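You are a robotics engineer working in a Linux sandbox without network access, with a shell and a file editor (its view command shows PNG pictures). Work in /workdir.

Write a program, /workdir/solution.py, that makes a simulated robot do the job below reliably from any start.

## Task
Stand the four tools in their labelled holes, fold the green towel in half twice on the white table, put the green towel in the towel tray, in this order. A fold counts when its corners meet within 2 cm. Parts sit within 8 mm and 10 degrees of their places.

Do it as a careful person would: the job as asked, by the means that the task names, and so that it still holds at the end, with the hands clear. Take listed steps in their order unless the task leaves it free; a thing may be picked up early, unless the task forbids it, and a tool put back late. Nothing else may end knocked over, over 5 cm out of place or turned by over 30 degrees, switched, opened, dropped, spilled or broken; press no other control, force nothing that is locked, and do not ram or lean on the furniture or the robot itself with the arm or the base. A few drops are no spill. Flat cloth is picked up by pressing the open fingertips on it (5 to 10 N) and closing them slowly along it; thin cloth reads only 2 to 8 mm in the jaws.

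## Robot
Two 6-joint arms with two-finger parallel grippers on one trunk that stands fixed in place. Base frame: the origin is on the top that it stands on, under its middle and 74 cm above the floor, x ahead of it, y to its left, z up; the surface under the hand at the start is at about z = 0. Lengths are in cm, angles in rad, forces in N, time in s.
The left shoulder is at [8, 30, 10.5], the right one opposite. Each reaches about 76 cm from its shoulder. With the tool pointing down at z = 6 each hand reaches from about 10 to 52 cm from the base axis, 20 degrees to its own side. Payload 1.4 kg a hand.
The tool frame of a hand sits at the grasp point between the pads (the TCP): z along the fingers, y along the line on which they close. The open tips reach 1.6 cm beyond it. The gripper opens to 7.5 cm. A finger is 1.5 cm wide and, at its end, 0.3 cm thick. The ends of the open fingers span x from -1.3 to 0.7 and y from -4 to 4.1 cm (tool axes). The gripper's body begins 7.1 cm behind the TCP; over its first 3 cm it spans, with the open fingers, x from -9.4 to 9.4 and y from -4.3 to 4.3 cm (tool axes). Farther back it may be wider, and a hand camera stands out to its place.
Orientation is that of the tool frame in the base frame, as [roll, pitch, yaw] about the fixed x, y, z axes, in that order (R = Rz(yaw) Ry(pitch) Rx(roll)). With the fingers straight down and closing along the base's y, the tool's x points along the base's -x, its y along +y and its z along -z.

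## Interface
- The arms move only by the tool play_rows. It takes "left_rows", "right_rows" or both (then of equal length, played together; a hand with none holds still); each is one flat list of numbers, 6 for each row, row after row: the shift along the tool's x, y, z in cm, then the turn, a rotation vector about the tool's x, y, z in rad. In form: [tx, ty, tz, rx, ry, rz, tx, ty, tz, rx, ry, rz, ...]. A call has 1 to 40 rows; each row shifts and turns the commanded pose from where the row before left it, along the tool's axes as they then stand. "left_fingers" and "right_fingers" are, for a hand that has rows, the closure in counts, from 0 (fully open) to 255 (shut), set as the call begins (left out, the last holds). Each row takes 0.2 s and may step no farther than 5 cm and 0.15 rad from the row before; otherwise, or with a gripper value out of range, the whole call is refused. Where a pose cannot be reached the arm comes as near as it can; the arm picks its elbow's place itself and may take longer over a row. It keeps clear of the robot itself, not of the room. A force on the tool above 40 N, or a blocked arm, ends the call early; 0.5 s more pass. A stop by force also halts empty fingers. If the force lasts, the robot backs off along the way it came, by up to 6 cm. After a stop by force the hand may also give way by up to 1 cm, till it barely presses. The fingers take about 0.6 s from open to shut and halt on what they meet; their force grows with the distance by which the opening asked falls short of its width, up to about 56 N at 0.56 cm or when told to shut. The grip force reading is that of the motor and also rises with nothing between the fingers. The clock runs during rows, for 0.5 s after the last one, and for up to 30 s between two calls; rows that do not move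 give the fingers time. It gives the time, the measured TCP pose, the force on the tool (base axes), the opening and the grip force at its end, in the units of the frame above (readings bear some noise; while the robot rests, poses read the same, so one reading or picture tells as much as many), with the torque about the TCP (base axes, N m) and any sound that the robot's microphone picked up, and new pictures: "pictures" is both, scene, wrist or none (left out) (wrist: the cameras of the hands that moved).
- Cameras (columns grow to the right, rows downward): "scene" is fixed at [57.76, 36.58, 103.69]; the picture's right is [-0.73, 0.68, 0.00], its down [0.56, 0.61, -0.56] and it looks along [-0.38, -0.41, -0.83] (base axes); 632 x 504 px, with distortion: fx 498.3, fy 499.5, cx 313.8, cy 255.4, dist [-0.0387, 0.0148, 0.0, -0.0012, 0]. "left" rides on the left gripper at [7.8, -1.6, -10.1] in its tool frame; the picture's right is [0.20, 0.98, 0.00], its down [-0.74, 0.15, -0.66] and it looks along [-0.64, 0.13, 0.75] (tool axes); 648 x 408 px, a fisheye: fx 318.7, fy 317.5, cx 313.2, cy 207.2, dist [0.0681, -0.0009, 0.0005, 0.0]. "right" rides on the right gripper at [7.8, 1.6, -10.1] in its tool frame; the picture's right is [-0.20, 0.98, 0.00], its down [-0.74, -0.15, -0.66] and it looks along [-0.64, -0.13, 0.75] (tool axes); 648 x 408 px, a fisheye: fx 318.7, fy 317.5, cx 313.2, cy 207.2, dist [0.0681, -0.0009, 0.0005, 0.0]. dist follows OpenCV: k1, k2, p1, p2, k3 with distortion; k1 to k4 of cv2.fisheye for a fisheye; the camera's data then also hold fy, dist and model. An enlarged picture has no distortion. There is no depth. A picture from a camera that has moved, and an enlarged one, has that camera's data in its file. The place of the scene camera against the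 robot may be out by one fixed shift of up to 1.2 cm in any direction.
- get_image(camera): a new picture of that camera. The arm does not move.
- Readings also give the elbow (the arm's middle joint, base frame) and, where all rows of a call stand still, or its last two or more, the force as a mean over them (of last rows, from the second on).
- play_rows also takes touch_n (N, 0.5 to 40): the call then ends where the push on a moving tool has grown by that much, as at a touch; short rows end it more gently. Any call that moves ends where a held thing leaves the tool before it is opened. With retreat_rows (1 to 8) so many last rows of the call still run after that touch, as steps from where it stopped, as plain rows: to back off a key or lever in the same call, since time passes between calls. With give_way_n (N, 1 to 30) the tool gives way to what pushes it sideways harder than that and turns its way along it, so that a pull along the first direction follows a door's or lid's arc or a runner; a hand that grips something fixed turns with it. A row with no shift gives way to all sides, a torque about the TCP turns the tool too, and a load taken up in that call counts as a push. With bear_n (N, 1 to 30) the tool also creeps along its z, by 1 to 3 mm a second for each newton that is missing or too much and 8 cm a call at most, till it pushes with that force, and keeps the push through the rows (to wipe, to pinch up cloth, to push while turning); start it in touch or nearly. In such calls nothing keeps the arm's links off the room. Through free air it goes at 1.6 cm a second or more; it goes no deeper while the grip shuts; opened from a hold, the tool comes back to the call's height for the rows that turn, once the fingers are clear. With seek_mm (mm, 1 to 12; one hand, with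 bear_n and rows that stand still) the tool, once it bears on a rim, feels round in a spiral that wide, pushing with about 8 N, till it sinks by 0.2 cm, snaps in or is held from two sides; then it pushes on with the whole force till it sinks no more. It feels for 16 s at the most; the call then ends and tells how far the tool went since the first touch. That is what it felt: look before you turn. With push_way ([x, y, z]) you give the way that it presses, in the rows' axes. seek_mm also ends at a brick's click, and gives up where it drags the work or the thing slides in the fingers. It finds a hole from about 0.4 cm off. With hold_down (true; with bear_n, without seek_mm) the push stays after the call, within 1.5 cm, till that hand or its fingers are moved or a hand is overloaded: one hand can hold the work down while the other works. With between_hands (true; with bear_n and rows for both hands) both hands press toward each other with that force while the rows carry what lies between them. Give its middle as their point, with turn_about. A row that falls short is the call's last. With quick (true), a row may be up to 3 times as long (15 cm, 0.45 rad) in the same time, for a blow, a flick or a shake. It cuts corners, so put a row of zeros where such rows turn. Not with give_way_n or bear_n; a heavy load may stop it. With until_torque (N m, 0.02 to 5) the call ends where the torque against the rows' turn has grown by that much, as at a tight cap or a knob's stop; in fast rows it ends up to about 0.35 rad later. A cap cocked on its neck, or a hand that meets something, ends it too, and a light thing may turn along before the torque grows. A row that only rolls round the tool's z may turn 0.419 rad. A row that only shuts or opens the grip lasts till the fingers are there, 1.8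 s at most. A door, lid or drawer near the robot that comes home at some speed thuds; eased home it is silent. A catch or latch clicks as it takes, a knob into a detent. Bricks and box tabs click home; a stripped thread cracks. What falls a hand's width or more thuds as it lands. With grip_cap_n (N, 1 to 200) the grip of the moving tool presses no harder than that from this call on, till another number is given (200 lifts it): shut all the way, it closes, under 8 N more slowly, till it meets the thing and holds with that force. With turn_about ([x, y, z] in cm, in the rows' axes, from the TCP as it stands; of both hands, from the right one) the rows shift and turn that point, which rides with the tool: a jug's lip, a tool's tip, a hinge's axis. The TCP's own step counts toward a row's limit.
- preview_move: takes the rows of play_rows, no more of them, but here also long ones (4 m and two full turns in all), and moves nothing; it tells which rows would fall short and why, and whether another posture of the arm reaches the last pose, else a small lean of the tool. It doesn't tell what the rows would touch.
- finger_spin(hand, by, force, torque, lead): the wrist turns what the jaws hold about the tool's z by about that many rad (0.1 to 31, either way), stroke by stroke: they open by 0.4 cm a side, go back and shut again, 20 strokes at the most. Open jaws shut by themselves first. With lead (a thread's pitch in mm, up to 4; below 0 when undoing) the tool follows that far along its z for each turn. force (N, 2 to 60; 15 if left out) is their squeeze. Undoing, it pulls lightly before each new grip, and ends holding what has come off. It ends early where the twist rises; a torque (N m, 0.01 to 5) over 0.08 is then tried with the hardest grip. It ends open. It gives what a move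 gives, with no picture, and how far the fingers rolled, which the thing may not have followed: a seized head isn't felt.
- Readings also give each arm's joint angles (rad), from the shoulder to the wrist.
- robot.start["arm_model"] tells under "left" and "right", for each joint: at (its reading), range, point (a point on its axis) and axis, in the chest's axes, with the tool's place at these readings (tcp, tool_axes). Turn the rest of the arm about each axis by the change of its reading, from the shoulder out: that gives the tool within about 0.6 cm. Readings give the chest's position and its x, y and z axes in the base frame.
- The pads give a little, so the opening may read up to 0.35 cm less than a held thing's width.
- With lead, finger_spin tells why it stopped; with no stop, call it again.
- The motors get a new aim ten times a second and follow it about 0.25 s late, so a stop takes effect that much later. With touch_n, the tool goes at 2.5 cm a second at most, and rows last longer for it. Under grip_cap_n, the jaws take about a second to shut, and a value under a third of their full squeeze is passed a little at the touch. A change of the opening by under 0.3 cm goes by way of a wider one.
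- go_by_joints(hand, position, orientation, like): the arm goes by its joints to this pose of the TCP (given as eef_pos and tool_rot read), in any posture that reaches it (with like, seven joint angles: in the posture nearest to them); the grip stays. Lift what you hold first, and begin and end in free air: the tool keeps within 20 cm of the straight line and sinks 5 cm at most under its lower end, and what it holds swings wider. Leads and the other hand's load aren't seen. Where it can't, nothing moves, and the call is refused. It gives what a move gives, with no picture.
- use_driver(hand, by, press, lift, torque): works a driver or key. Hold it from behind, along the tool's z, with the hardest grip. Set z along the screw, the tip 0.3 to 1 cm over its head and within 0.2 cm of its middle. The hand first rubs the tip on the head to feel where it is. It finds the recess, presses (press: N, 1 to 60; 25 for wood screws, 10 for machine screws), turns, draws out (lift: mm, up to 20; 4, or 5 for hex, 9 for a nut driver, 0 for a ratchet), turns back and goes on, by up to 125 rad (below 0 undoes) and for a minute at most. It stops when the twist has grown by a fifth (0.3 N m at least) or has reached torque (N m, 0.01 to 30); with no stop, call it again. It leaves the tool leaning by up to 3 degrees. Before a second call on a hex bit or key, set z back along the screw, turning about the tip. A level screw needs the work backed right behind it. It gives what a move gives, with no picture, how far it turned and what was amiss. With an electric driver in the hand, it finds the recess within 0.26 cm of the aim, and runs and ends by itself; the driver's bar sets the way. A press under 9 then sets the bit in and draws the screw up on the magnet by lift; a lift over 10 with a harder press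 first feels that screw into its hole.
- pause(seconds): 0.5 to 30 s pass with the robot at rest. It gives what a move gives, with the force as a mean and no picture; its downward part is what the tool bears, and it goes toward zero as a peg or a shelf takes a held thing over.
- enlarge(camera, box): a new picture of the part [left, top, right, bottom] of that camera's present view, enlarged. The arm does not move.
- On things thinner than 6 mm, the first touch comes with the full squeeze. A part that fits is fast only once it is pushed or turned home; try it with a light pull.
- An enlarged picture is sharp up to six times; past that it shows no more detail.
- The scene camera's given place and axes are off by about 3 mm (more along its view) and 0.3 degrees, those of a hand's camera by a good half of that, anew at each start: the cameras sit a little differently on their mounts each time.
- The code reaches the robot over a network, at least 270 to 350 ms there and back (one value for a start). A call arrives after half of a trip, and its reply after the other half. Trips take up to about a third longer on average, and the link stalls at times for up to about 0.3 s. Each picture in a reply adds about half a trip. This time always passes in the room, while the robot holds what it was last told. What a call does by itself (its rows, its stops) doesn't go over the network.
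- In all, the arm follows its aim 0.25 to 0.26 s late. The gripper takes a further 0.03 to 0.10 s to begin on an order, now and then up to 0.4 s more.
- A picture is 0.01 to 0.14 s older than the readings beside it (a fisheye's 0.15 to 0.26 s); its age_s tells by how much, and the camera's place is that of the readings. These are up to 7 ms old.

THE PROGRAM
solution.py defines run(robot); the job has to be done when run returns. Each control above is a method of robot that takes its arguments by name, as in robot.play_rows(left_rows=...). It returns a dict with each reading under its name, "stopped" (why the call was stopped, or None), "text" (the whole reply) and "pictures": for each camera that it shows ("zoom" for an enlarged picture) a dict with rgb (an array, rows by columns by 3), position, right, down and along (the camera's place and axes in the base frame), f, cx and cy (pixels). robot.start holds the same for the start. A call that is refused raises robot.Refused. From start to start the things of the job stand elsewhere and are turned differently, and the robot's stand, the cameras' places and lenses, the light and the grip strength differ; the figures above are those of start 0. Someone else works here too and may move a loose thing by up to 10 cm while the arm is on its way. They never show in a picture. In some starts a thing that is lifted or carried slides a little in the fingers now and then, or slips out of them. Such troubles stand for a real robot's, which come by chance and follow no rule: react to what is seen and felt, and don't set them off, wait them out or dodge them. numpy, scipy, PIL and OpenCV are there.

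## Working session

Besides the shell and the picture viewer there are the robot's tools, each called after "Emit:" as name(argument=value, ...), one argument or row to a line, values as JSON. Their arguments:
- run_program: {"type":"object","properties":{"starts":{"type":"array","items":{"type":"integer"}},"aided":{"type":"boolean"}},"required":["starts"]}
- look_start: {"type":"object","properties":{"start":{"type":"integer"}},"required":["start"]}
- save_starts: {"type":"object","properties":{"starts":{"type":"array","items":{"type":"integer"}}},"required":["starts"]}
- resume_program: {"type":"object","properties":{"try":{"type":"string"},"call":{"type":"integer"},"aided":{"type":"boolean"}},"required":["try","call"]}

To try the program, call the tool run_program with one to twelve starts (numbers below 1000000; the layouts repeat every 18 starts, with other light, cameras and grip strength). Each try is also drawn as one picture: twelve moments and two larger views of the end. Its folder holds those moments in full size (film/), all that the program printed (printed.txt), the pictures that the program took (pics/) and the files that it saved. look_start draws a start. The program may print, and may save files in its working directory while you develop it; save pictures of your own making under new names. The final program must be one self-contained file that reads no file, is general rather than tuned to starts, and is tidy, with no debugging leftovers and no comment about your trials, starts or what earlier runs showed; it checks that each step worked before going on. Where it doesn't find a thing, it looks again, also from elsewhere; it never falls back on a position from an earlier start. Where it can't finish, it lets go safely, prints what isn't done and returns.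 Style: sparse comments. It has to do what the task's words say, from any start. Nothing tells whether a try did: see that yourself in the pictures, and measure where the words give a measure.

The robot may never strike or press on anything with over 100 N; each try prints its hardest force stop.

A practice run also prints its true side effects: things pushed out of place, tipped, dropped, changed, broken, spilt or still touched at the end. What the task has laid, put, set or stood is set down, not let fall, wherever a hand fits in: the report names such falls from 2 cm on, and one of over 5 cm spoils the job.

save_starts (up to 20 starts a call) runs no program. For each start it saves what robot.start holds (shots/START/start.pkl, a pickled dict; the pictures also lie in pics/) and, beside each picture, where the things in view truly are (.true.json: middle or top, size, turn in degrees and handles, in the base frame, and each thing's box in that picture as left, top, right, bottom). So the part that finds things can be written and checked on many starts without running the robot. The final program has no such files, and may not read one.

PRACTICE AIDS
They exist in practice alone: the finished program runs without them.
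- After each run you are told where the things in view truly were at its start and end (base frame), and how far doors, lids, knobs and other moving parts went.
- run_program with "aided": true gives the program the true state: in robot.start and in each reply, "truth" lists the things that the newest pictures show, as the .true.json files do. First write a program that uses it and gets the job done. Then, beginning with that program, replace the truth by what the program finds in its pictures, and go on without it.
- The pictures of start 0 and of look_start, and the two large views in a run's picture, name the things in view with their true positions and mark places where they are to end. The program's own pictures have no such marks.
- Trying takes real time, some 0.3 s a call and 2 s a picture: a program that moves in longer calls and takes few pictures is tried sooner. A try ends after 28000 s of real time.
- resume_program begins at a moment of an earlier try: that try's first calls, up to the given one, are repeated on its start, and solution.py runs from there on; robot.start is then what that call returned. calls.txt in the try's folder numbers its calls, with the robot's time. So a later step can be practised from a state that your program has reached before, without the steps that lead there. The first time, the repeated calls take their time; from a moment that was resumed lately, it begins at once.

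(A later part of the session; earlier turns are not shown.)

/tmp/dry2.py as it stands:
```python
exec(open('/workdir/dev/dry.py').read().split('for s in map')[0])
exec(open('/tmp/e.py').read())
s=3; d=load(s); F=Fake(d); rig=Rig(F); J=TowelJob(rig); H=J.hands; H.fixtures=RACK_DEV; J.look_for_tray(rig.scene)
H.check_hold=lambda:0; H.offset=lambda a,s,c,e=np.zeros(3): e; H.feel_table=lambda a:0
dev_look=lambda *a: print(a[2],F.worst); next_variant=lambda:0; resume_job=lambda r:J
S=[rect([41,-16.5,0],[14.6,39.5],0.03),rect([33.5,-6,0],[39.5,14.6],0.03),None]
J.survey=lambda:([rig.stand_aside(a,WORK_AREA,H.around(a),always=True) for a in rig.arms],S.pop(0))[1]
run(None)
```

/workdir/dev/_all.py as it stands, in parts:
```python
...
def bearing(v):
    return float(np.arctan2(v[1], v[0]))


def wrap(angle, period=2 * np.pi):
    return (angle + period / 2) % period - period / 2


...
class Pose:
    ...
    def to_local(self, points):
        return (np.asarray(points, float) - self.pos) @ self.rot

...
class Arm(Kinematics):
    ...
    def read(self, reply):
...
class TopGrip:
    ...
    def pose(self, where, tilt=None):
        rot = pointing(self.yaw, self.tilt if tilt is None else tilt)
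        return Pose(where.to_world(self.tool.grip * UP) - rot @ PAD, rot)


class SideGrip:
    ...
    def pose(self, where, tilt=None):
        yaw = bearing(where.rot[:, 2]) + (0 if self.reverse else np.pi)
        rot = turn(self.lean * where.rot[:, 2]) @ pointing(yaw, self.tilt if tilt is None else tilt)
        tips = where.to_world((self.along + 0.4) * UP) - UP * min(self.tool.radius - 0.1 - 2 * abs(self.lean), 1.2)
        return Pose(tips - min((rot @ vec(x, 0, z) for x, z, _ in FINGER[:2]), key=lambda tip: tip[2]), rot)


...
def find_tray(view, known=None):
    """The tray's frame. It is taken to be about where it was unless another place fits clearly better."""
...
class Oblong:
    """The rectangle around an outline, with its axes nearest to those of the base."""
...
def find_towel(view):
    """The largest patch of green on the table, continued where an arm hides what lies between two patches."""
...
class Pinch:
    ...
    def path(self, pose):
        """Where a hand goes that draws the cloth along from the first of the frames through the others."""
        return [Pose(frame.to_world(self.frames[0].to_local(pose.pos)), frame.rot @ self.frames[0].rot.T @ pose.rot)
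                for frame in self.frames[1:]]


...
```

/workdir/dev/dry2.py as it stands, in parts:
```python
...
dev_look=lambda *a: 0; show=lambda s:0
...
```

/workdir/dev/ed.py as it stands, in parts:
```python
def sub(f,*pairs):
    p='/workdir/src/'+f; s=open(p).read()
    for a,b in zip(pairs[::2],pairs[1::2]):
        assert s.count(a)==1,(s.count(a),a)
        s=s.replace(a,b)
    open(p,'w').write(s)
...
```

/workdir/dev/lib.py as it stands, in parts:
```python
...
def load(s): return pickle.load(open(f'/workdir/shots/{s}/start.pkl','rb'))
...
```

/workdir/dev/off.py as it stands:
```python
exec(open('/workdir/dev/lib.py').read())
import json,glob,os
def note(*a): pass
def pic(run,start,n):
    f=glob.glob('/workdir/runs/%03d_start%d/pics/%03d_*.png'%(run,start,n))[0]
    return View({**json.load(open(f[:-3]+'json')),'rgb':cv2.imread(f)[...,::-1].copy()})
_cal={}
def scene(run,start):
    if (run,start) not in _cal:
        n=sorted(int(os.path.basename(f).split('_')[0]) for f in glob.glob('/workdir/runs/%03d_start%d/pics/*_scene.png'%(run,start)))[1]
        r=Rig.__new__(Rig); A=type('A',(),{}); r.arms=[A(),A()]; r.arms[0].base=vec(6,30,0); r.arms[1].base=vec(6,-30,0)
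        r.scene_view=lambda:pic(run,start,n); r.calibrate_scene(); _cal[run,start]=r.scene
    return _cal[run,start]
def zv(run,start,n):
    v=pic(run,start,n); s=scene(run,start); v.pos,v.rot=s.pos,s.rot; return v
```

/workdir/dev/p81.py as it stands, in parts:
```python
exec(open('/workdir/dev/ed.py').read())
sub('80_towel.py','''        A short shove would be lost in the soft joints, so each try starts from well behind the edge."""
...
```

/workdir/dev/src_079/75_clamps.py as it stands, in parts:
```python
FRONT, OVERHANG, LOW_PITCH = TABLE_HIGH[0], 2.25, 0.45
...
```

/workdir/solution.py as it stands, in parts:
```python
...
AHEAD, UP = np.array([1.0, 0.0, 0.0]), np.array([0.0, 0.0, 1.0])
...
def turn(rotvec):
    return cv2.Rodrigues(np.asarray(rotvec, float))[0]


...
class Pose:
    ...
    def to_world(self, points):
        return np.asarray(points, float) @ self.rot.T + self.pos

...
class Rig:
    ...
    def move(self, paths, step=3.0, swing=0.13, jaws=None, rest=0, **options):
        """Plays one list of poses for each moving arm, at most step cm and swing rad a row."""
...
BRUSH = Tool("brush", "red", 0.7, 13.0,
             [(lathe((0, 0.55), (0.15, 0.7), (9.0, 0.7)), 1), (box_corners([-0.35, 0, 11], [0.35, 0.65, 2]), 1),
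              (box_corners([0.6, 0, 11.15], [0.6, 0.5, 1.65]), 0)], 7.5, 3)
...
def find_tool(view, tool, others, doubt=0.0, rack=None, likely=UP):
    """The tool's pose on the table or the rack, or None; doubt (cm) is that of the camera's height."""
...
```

```bash
cd /workdir && cat > dev/t_bias.py <<'E'
exec(open('/workdir/dev/off.py').read())
from multiprocessing import Pool
def job(d):
    run,s=int(d[5:8]),int(d[14:])
    try:
        N=lambda k:sorted(int(os.path.basename(g).split('_')[0]) for g in glob.glob(d+'/pics/*_%s.png'%k))
        sh=find_towel(zv(run,s,N('zoom')[-1])); o=Oblong(sh)
        if o.pose.pos[1]<10: return None
        t=find_tray(zv(run,s,N('scene')[-3])); l=t.to_local(o.pose.pos)
        return [s,l[0],l[1],np.degrees(wrap(bearing(o.ahead)-bearing(t.rot[:,0]),np.pi/2))]
    except Exception as e: return None
with Pool(2) as p: r=np.array([x for x in p.map(job,sorted(glob.glob('runs/07[0139]_start1??')),1) if x])
print(' | '.join('%d %.1f %.1f %.0f'%tuple(x) for x in r)); print(r.mean(0),r.std(0))
E
time python3 dev/t_bias.py; timeout 100 python3 dev/dry2.py 3 | tr '|' '\n'
```

```text
101 1.8 -0.6 3 | 102 0.2 -0.1 1 | 103 2.2 2.3 14 | 104 -0.1 0.6 1 | 105 0.8 0.9 -0 | 106 0.5 0.5 -0 | 107 0.9 -0.5 -1 | 108 -0.1 0.7 -3 | 109 0.9 -0.6 -5 | 110 -0.1 0.5 2 | 111 1.2 -0.6 2 | 112 -0.0 -0.1 2 | 113 -0.1 0.3 2 | 114 0.8 -1.7 2 | 115 -0.9 0.5 -1 | 116 -0.7 -0.8 2 | 118 -2.1 0.9 0 | 119 0.7 -1.3 -4 | 120 -1.0 -0.1 3 | 121 0.1 -0.9 5 | 122 -1.0 1.2 -0 | 124 -0.9 0.6 0 | 125 1.8 0.6 10 | 126 -1.1 -0.5 1 | 127 0.9 -0.6 0 | 128 0.1 0.2 3 | 130 -0.2 -0.1 4 | 132 0.3 -1.6 -1 | 133 -1.8 0.3 0 | 134 0.6 -0.4 -7 | 135 -1.2 0.6 4 | 136 0.5 2.1 14 | 137 1.0 -1.9 -8 | 138 0.6 -1.6 -2 | 139 1.4 -2.8 -6 | 140 -0.6 0.3 -2 | 141 0.1 -0.4 -2 | 142 -1.5 -0.7 3 | 143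 1.3 -4.1 -9 | 144 -0.5 0.2 -5 | 147 1.5 -1.6 -4 | 148 -0.7 0.1 -4
[123.45   0.13  -0.24   0.33] [13.94  1.    1.19  4.77]
3 once True 0.05 806 rim 1.4 carry<draw_in gap 6.5 come_down<shove 
 once True 0.05 820 rim 1.4 carry<draw_in gap 6.7 come_down<shove 
 twice True 0.08 879 rim 1.7 carry<draw_in gap 3.5 shove<shove 
 twice True 0.06 892 rim 1.7 carry<draw_in gap 3.4 press<shove 
 back True 0.16 80 rim 99.0 carry<draw_in gap 39.5 lift<shove 
 back True 0.16 79 rim 9.3 press<shove gap 27.2 lift<shove 
 letgo [ 30.05 -18.55   9.06] 0.06 276 rim 1.3 carry<<lambda> gap 30.0 grip<<lambda> 
 letgo [30.  -6.   9.1] 0.16 303 rim 1.6 carry<<lambda> gap 5.6 grip<<lambda> 
 put True 0.08 470 rim 0.1 leave_flat<put_away gap 4.6 grip<take_end 
 
real	0m35.715s
user	1m8.608s
sys	0m0.812s
```

```bash
cd /workdir && diff dev/src_073/75_clamps.py src/75_clamps.py; diff dev/src_073/80_towel.py dev/src_079/80_towel.py; diff <(sed -n '/def release/,/def let_go/p' dev/final_071.py | tail -32) <(sed -n '/def release/,/def let_go/p' dev/final_073.py | tail -32); cat dev/e29.py; ls -d runs/07[4-8]*; tail -n 12 runs/07[4-8]*/printed.txt | cut -c1-220; ls runs/079_start143/film; tail -14 runs/079_start143/calls.txt
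```

```text
1c1
< FRONT, OVERHANG, LOW_PITCH = TABLE_HIGH[0], 2.5, 0.45
---
> FRONT, OVERHANG, LOW_PITCH = TABLE_HIGH[0], 2.25, 0.45
5c5
< SLACK = 0.8
---
> SLACK = 0.6
108,109c108,109
<     def lay_on(self, corners):
<         """Brings the held corners forward onto these."""
---
>     def lay_on(self, corners, height):
>         """Brings the held corners forward onto these, the lower fingers passing just over the cloth below."""
111,112c111,112
<         self.go(self.over(corners, 1.2, 2))
<         self.shift_to(self.over(corners, 0.2, 1.4))
---
>         self.go(self.over(corners, 1.2, height + 0.6))
>         self.shift_to(self.over(corners, 0.2, height))
125c125
<         way_out = ((1, 0.7), (self.depth + 0.8, 2))
---
>         way_out = ((0.8, 0.8), (self.depth + 0.8, 2.1))
136,139c136,141
<         leftward, stroke = heading(yaw + np.pi / 2), ((1, 5.5), (-1, 4), (0.8, 1.8), (0.9, 0))
<         self.rig.move({arm: [self.pose(arm, spot + aside * arm.side * leftward + up * UP, LOW_PITCH, yaw, 0.95)
<                              for aside, up in stroke] for arm, spot in spots.items()}, step=1.0, jaws=0.4, rest=3)
<         dev_look(self.hands, self.arms, "patting")  #DEV
---
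>         crease = [(0, 1, 5.5), (0, -1, 4), (0, 0.8, 1.8), (0, 0.9, 0)]
>         corner = [(0, 0.9, 2.6), (0.6, self.depth - 0.9, 2.4), (0.7, self.depth - 0.7, 0)]
>         for pat in (crease, corner) if floor else (crease,):
>             self.rig.move({arm: [self.pose(arm, spot + turn(yaw * UP) @ [x, arm.side * y, z], LOW_PITCH, yaw, 0.95)
>                                  for x, y, z in pat] for arm, spot in spots.items()}, step=1.0, jaws=0.4, rest=3)
>             dev_look(self.hands, self.arms, "patting")  #DEV
5c5
< SAG, CURL = 0.15, 0.4
---
> SAG, CURL = 0.15, 0.3
112c112
<         known = self.known_corner if hands.misses < 2 else None
---
>         known = self.known_corner = self.known_corner if hands.misses < 2 else None
230,231c230,231
<         forward, overhang = False, OVERHANG + 0.3 * (self.tries[self.stage] > 1)
<         for _ in range(8):
---
>         forward = False
>         for attempt in range(8):
238c238,239
<             if forward and least > overhang - 0.8 and most < overhang + 0.75 and abs(start[1] - y) < 2.5:
---
>             leeway = 0.7 + 0.05 * attempt
>             if forward and least > OVERHANG - leeway and most < OVERHANG + leeway and abs(start[1] - y) < 2.5:
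241c242
<             shape = self.shove(start, vec(FRONT + (overhang if forward else -2.5), y, 0), pads)
---
>             shape = self.shove(start, vec(FRONT + (OVERHANG if forward else -2.5), y, 0), pads)
267c268
<         self.clamps.lay_on({arm: corner.moved(SAG * AHEAD) for arm, corner in corners.items()})
---
>         self.clamps.lay_on({arm: corner.moved(SAG * AHEAD) for arm, corner in corners.items()}, 1.4)
274c275,276
<         if not (strip.fill > 0.92 and 38 < length < 41.5 and 13.9 < width < 16.2):
---
>         slant = abs(shape.view.pos - shape.middle)[1] / shape.view.pos[2]
>         if not (strip.fill > 0.92 and 38 < length < 41.2 + 0.8 * slant and 13.9 < width < 16.2):
281c283
<         self.clamps.lay_on({arm: corner.moved([0, -CURL, 0]) for arm, corner in corners.items()})
---
>         self.clamps.lay_on({arm: corner.moved([0, -CURL, 0]) for arm, corner in corners.items()}, 1.8)
VERBOSE = 1
OVERHANG = 2.05
def run(robot):
    rig = dev_setup(robot); J = TowelJob(rig); J.hands.fixtures = RACK_DEV; J.tray = find_tray(rig.scene)
    shape = J.survey(); show(shape)
    J.stage = 4; J.tries[4] = 1
    c = J.clamps; c.depth = 3.1; corners = J.end_corners(shape, shape.middle)
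    spots = {arm: c.come_beside(arm, shape, corners[arm]) for arm in [rig.right]}
    c.go(spots); c.go(spots); dev_look(J.hands, spots, 'around')
    c.go({a: p + [1.0, 0, 2.2] for a, p in spots.items()}, 0.5); dev_look(J.hands, spots, 'scooped')
    c.go({a: p + [0, 0, 2.2] for a, p in spots.items()}, 0.5); dev_look(J.hands, spots, 'back')
    rig.move({a: [c.pose(a, p, c.pitches[a])] for a, p in spots.items()}, step=2.5, jaws=2.2, grip_cap_n=7); dev_look(J.hands, spots, 'down')
    J.hands.stay(spots, jaws=0, grip_cap_n=7, rest=6); dev_look(J.hands, spots, 'shut %.2f' % rig.right.opening)
def dev_look(H, arms, what):
    H.rig.hand_view(H.rig.right)
    note(what, [tip_of(a).round(1).tolist() for a in arms], Cs())
runs/074_start131
runs/075_start131
runs/076_start135
runs/077_start135
runs/078_start135
==> runs/074_start131/printed.txt <==
  File "<frozen runpy>", line 88, in _run_code
  File "solution.py", line 2314, in run
    try: pick_variant(); _run(ROBOT)
                         ~~~~^^^^^^^
  File "solution.py", line 2299, in run
    rig = Rig(robot)
  File "solution.py", line 548, in __init__
    self.scene = View(robot.start["pictures"]["scene"])
                      ~~~~~~~~~~~~~~~~~~~~~~~^^^^^^^^^
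KeyError: 'scene'

==> runs/075_start131/printed.txt <==
max 23.3 23.3

==> runs/076_start135/printed.txt <==
max 0.9 2.2

==> runs/077_start135/printed.txt <==
max 1.9 2.0

==> runs/078_start135/printed.txt <==
max 2.4 2.8
00_0s.png
01_35s.png
02_74s.png
03_138s.png
04_202s.png
05_292s.png
06_404s.png
07_540s.png
08_662s.png
09_797s.png
10_912s.png
11_961s.png
392 918.8 s play_rows
393 919.2 s get_image
394 929.7 s play_rows
395 933.7 s play_rows
396 935.2 s play_rows
397 937.5 s play_rows
398 939.5 s play_rows
399 943.6 s play_rows
400 946.7 s play_rows
401 949.2 s play_rows
402 951.9 s play_rows
403 958.2 s play_rows
404 958.5 s get_image
405 960.4 s enlarge
```

```bash
cd /workdir && ls runs/076_start135 runs/077_start135; for r in 076 077; do echo == $r; grep -hE " (in|opened|patting|patted|tray\??) " runs/${r}_start135/*.txt | cut -c1-260; done; grep -n "def dev_look" -A8 dev/log.py; sed -n '/^FINGER/,/^$/p;/^def finger_points/,/^$/p' src/*.py; python3 dev/pm.py 4 400 crop 79_137 z-1 79_138 z-1 79_139 z-1 79_147 z-1 70_101 z-1 70_102 z-1 70_107 z-1 70_111 z-1
```

```text
runs/076_start135:
calls.txt
film
film.png
log.pkl
notes.txt
pics
printed.txt
solution.py

runs/077_start135:
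calls.txt
film
film.png
log.pkl
notes.txt
pics
printed.txt
solution.py
== 076
[66 848s] tray [33.5 18.4  0. ] -0.17 [33.7, 18.7, 0.4]
[70 863s] in [[41.9, 21.2, 3.1], [41.3, 13.2, 2.6]] [[41.0, 11.5, 5.3], [39.9, 13.0, 3.4], [41.0, 11.7, 5.4], [41.2, 11.7, 5.3]]
[75 869s] opened [[42.2, 25.2, 8.5], [41.5, 8.8, 7.4]] [[42.3, 10.8, 2.5], [41.6, 11.2, 0.5], [41.9, 10.8, 2.7], [42.1, 10.9, 2.6]]
[78 874s] patting [[42.3, 22.3, 1.2], [41.5, 12.5, 1.3]] [[42.3, 10.7, 2.5], [41.6, 11.2, 0.5], [41.9, 10.7, 2.7], [42.1, 10.8, 2.6]]
[81 877s] patted [[42.1, 22.3, 6.4], [41.4, 12.3, 6.1]] [[42.3, 10.7, 2.4], [41.6, 11.2, 0.5], [41.9, 10.7, 2.6], [42.1, 10.8, 2.5]]
== 077
[28 784s] tray [33.5 18.3  0. ] -0.17 [33.7, 18.7, 0.4]
[30 799s] in [[41.8, 21.1, 2.8], [41.2, 13.3, 2.5]] [[40.7, 11.7, 5.2], [39.6, 13.1, 3.4], [40.8, 11.9, 5.4], [40.9, 11.9, 5.3]]
[33 804s] opened [[42.2, 25.2, 8.5], [41.5, 8.8, 7.4]] [[41.9, 10.8, 2.4], [41.2, 11.4, 0.5], [41.6, 10.8, 2.6], [41.8, 10.9, 2.5]]
[35 808s] patting [[42.2, 22.0, 1.2], [41.2, 12.6, 1.2]] [[41.9, 10.7, 2.4], [41.2, 11.4, 0.5], [41.6, 10.8, 2.6], [41.8, 10.8, 2.5]]
[37 811s] patting [[43.0, 23.2, 1.1], [41.6, 11.0, 0.7]] [[42.3, 10.5, 0.5], [41.2, 12.1, 0.5], [42.0, 10.5, 0.7], [42.2, 10.6, 0.6]]
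[39 814s] patted [[42.8, 23.2, 5.7], [41.4, 10.6, 5.2]] [[42.2, 10.3, 1.3], [41.1, 11.8, 0.5], [41.7, 10.3, 1.7], [42.0, 10.4, 1.6]]
85:def dev_look(H, arms, what):
86-    if VERBOSE:
87-        for a in arms: H.rig.hand_view(a)
88-        if VERBOSE > 1: H.rig.zoom(box_corners(at(TRUTH['green towel']['centre'], 2), [12, 13, 2]))
89-    note(what, [tip_of(a).round(1).tolist() for a in arms], Cs())
90-TRAYS = [(28.4,19.9),(28.8,22.7),(31,21.3),(28.2,20.7),(30,16.4),(32.7,21.3),(32.5,20.6),(27.2,21.5),(33,21.9),(33.7,18.7),(31.5,18.1),(27.2,22),(29.1,18.9),(27.1,22.9),(32.7,19.7),(26.6,19.6),(33.5,18.3),(27.1,19.1)]
91-VARIANTS = {}
92-def pick_variant():
93-    if 'tray' in TRUTH:
FINGER = np.array([[0.6, 1.6, 0.3], [-0.9, 1.6, 0.3], [-2.4, 0, 0.6], [-4.2, -2, 1.2], [-6.6, -4, 1.9],
                   [-9.5, -5.3, 2.4], [-9.5, -6.8, 2.4], [0.7, -6.8, 2.4], [0.7, -5.3, 2.4], [0.6, -0.5, 0.7]])
PALM = box_corners([-4.4, 0, -7.3], [5.1, 4.3, 1.1])

def finger_points(opening, side, plate=FINGER):
    x, z, thickness = plate.T
    return np.vstack([np.c_[x, side * (opening / 2 + outer * thickness), z] for outer in (0, 1)])
```

View /workdir/v/m.png

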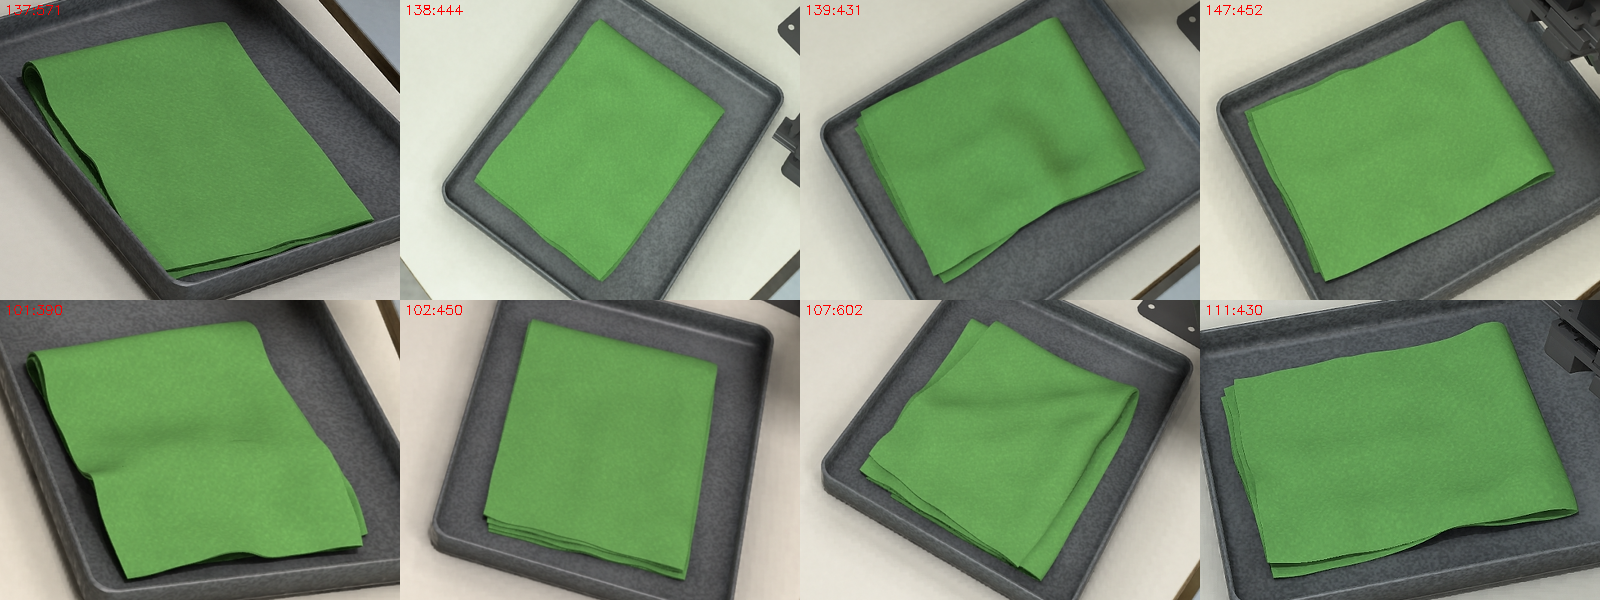

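```bash
cd /workdir && cat > dev/p82.py <<'E'
exec(open('/workdir/dev/ed.py').read())
sub('75_clamps.py','''        crease = [(0, 1, 5.5), (0, -1, 4), (0, 0.8, 1.8), (0, 0.9, 0)]
        corner = [(0, 0.9, 2.6), (0.6, self.depth - 0.9, 2.4), (0.7, self.depth - 0.7, 0)]
        for pat in (crease, corner) if floor else (crease,):
            self.rig.move({arm: [self.pose(arm, spot + turn(yaw * UP) @ [x, arm.side * y, z], LOW_PITCH, yaw, 0.95)
                                 for x, y, z in pat] for arm, spot in spots.items()}, step=1.0, jaws=0.4, rest=3)
            dev_look(self.hands, self.arms, "patting")  #DEV
''','''        pats = [(0, 1, 5.5), (0, -1, 4), (0, 0.8, 1.8)] + 4 * [(0, 0.9, 0)]
        if floor:
            pats += [(0, 0.9, 3.8), (0.6, self.depth - 0.9, 3.5)] + 4 * [(0.6, self.depth - 0.8, -0.2)]
        self.rig.move({arm: [self.pose(arm, spot + turn(yaw * UP) @ [x, arm.side * y, z], LOW_PITCH, yaw, 0.95)
                             for x, y, z in pats] for arm, spot in spots.items()}, step=1.0, jaws=0.4)
        dev_look(self.hands, self.arms, "patting")  #DEV
''')
E
python3 dev/p82.py; (timeout 100 python3 dev/dry2.py 4 | tr '|' '\n') & (timeout 100 python3 dev/dry.py 3 | tr '|' '\n'); wait
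cat > dev/t_brush.py <<'E'
exec(open('/workdir/dev/off.py').read())
import time
T={137:(40.1,-43.4,-89),138:(38.8,-44,-125),139:(30.4,-54,-112),140:(29.5,-51.6,-87),141:(28,-54.8,-81),142:(41.9,-40.6,-101),143:(27.7,-53.5,-52),144:(39.9,-46.7,-95),145:(30.2,-56.7,-65),146:(32.1,-53.7,-82),148:(32.8,-53,-110)}
for s,t in T.items():
    n=sorted(int(os.path.basename(g).split('_')[0]) for g in glob.glob('runs/079_start%d/pics/*_zoom.png'%s))[0]
    v=zv(79,s,n); t0=time.time(); p=find_tool(v,BRUSH,{})
    print(s,p and (p.to_world([0,0,6.5])[:2]-t[:2],round(np.degrees(wrap(bearing(p.rot[:,2])+np.radians(90-t[2]))),1)),round(time.time()-t0,1))
E
python3 dev/t_brush.py; python3 build.py final; awk 'length>120' solution.py; python3 -m pyflakes solution.py 2>&1 | head; diff dev/final_079.py solution.py; cp solution.py dev/final_080.py
```

```text
3 diag True -0.2 513 
 3 diag True 0.06 312 
 3 diag True -0.24 516 
 3 diag True 0.05 397 
 3 smooth True 0.06 271 
 4 once True 0.05 811 rim 0.1 leave_flat<lay_on gap 6.7 come_down<shove 
 once True 0.05 818 rim 1.9 leave_flat<lay_on gap 6.7 come_down<shove 
 twice True 0.06 878 rim 1.4 leave_flat<lay_on gap 3.2 shove<shove 
 twice True 0.08 898 rim 1.4 leave_flat<lay_on gap 4.1 shove<shove 
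 back True 0.16 80 rim 99.0 leave_flat<lay_on gap 39.5 lift<shove 
 back True 0.16 79 rim 6.3 press<shove gap 27.2 lift<shove 
 letgo [ 30.05 -18.55   9.06] 0.06 276 rim 1.7 stay<release gap 30.0 grip<<lambda> 
 letgo [30.  -6.   9.1] 0.16 303 rim 1.6 stay<release gap 5.6 grip<<lambda> 
 put True 0.08 463 rim 0.2 lift<leave_flat gap 4.6 grip<take_end 
 
137 (array([-0.1, -0. ]), np.float64(-0.2)) 0.6
138 (array([-0.03,  0.09]), np.float64(0.8)) 0.6
139 (array([0.05, 0.16]), np.float64(0.4)) 0.6
140 (array([-0.1 ,  0.03]), np.float64(-0.1)) 0.5
141 (array([-0.12, -0.05]), np.float64(-0.5)) 0.5
142 (array([-0.1 , -0.01]), np.float64(-0.0)) 0.6
143 (array([0.06, 0.14]), np.float64(0.6)) 0.6
144 (array([-0.06,  0.13]), np.float64(0.0)) 0.5
145 (array([ 0.08, -0.01]), np.float64(0.2)) 0.5
146 (array([0.05, 0.25]), np.float64(1.4)) 0.6
148 (array([-0.13,  0.14]), np.float64(0.9)) 0.6
python3.13: No module named pyflakes
544c544
<         self.robot = robot
---
>         self.robot, self.clock = robot, 0.0
555a556
>         self.clock = reply.get("clock", self.clock)
774c775
<         guesses = [] if tool is BRUSH else [Pose(at(middle, 0), np.eye(3))]
---
>         guesses = [] if tool is BRUSH else [(Pose(at(middle, 0), np.eye(3)), np.eye(3))]
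777,778c778,780
<             guesses.append(lying(flat.mean(0) - tool.colour_middle[2] * heading(direction), direction))
<         for guess in guesses:
---
>             guess = lying(flat.mean(0) - tool.colour_middle[2] * heading(direction), direction)
>             guesses += [(guess, turn(roll * UP)) for roll in ((0, 1.57, -1.57) if tool is BRUSH else (0,))]
>         for guess, roll in guesses:
783a786
>             cue.solids = [(points @ roll.T, coloured) for points, coloured in tool.solids]
1826,1830c1829,1833
<         crease = [(0, 1, 5.5), (0, -1, 4), (0, 0.8, 1.8), (0, 0.9, 0)]
<         corner = [(0, 0.9, 2.6), (0.6, self.depth - 0.9, 2.4), (0.7, self.depth - 0.7, 0)]
<         for pat in (crease, corner) if floor else (crease,):
<             self.rig.move({arm: [self.pose(arm, spot + turn(yaw * UP) @ [x, arm.side * y, z], LOW_PITCH, yaw, 0.95)
<                                  for x, y, z in pat] for arm, spot in spots.items()}, step=1.0, jaws=0.4, rest=3)
---
>         pats = [(0, 1, 5.5), (0, -1, 4), (0, 0.8, 1.8)] + 4 * [(0, 0.9, 0)]
>         if floor:
>             pats += [(0, 0.9, 3.8), (0.6, self.depth - 0.9, 3.5)] + 4 * [(0.6, self.depth - 0.8, -0.2)]
>         self.rig.move({arm: [self.pose(arm, spot + turn(yaw * UP) @ [x, arm.side * y, z], LOW_PITCH, yaw, 0.95)
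>                              for x, y, z in pats] for arm, spot in spots.items()}, step=1.0, jaws=0.4)
1842a1846
> PATIENCE_S = 2000
1868c1872
<         for _ in range(36):
---
>         while self.stage < len(self.steps) and setbacks < 12 and self.rig.clock < PATIENCE_S:
1877,1878d1880
<             if self.stage == len(self.steps) or setbacks == 12:
<                 return
2066,2067c2068,2070
<         A short shove would be lost in the soft joints, so each try starts from well behind the edge."""
<         forward = False
---
>         A short shove would be lost in the soft joints, so each try starts from well behind the edge and aims
>         farther by some of what the last one fell short."""
>         forward, aims = False, np.full(2, OVERHANG + (0.3 if layers < 4 else 0.1))
2073,2078c2076,2084
<             least, most = sorted((left[0] - FRONT, right[0] - FRONT))
<             leeway = 0.7 + 0.05 * attempt
<             if forward and least > OVERHANG - leeway and most < OVERHANG + leeway and abs(start[1] - y) < 2.5:
<                 return self.clamps.grip(shape, corners, layers)
<             forward = most < 0.3
<             shape = self.shove(start, vec(FRONT + (OVERHANG if forward else -2.5), y, 0), pads)
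---
>             overhangs = vec(left[0], right[0]) - FRONT
>             if forward:
>                 shortfalls = OVERHANG - overhangs
>                 if abs(shortfalls).max() < 0.66 + 0.04 * attempt and abs(start[1] - y) < 2.5:
>                     return self.clamps.grip(shape, corners, layers)
>                 aims = np.clip(aims + (0.6 * shortfalls if wide else 0.35 * shortfalls.mean()), 1.5, 3.7)
>             forward = overhangs.max() < 0.3
>             goal = [aims.mean(), y, (aims[1] - aims[0]) / TOWEL_LONG] if forward else [-2.5, y, 0]
>             shape = self.shove(start, FRONT * AHEAD + goal, pads)
```

```bash
cd /workdir && grep -n "clock" dev/log.py; sed -n '/    def read/,/^$/p' src/20_arm.py; python3 - <<'E'
import pickle
L=pickle.load(open('runs/077_start135/log.pkl','rb'))
print(type(L),len(L))
seen=set()
for e in L:
    k=[x for x in e if isinstance(x,str)][:1] if not isinstance(e,dict) else [e.get('name')]
    ds=[x for x in (e if not isinstance(e,dict) else list(e.values())+[e]) if isinstance(x,dict)]
    key=(str(k),tuple(type(d.get('clock','missing')).__name__ for d in ds))
    if key not in seen: seen.add(key); print(key)
E
```

```text
7:        self.f = open('log.pkl', 'wb'); self._put('start', {}, robot.start); self.clock = 0
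10:        self.clock = r.get('clock', getattr(self, 'clock', 0))
24:    print('[%d %.0fs]' % (ROBOT.n, ROBOT.clock), *[round(float(x), 3) if isinstance(x, (float, np.floating)) else x for x in a])
34:    if robot.start['clock'] < 1: rig.move({a: [a.eased(a.pose.raised(h)) for h in (3, 6)] for a in rig.arms})
<class 'tuple'> 4
Traceback (most recent call last):
  File "<stdin>", line 6, in <module>
TypeError: 'int' object is not iterable
```

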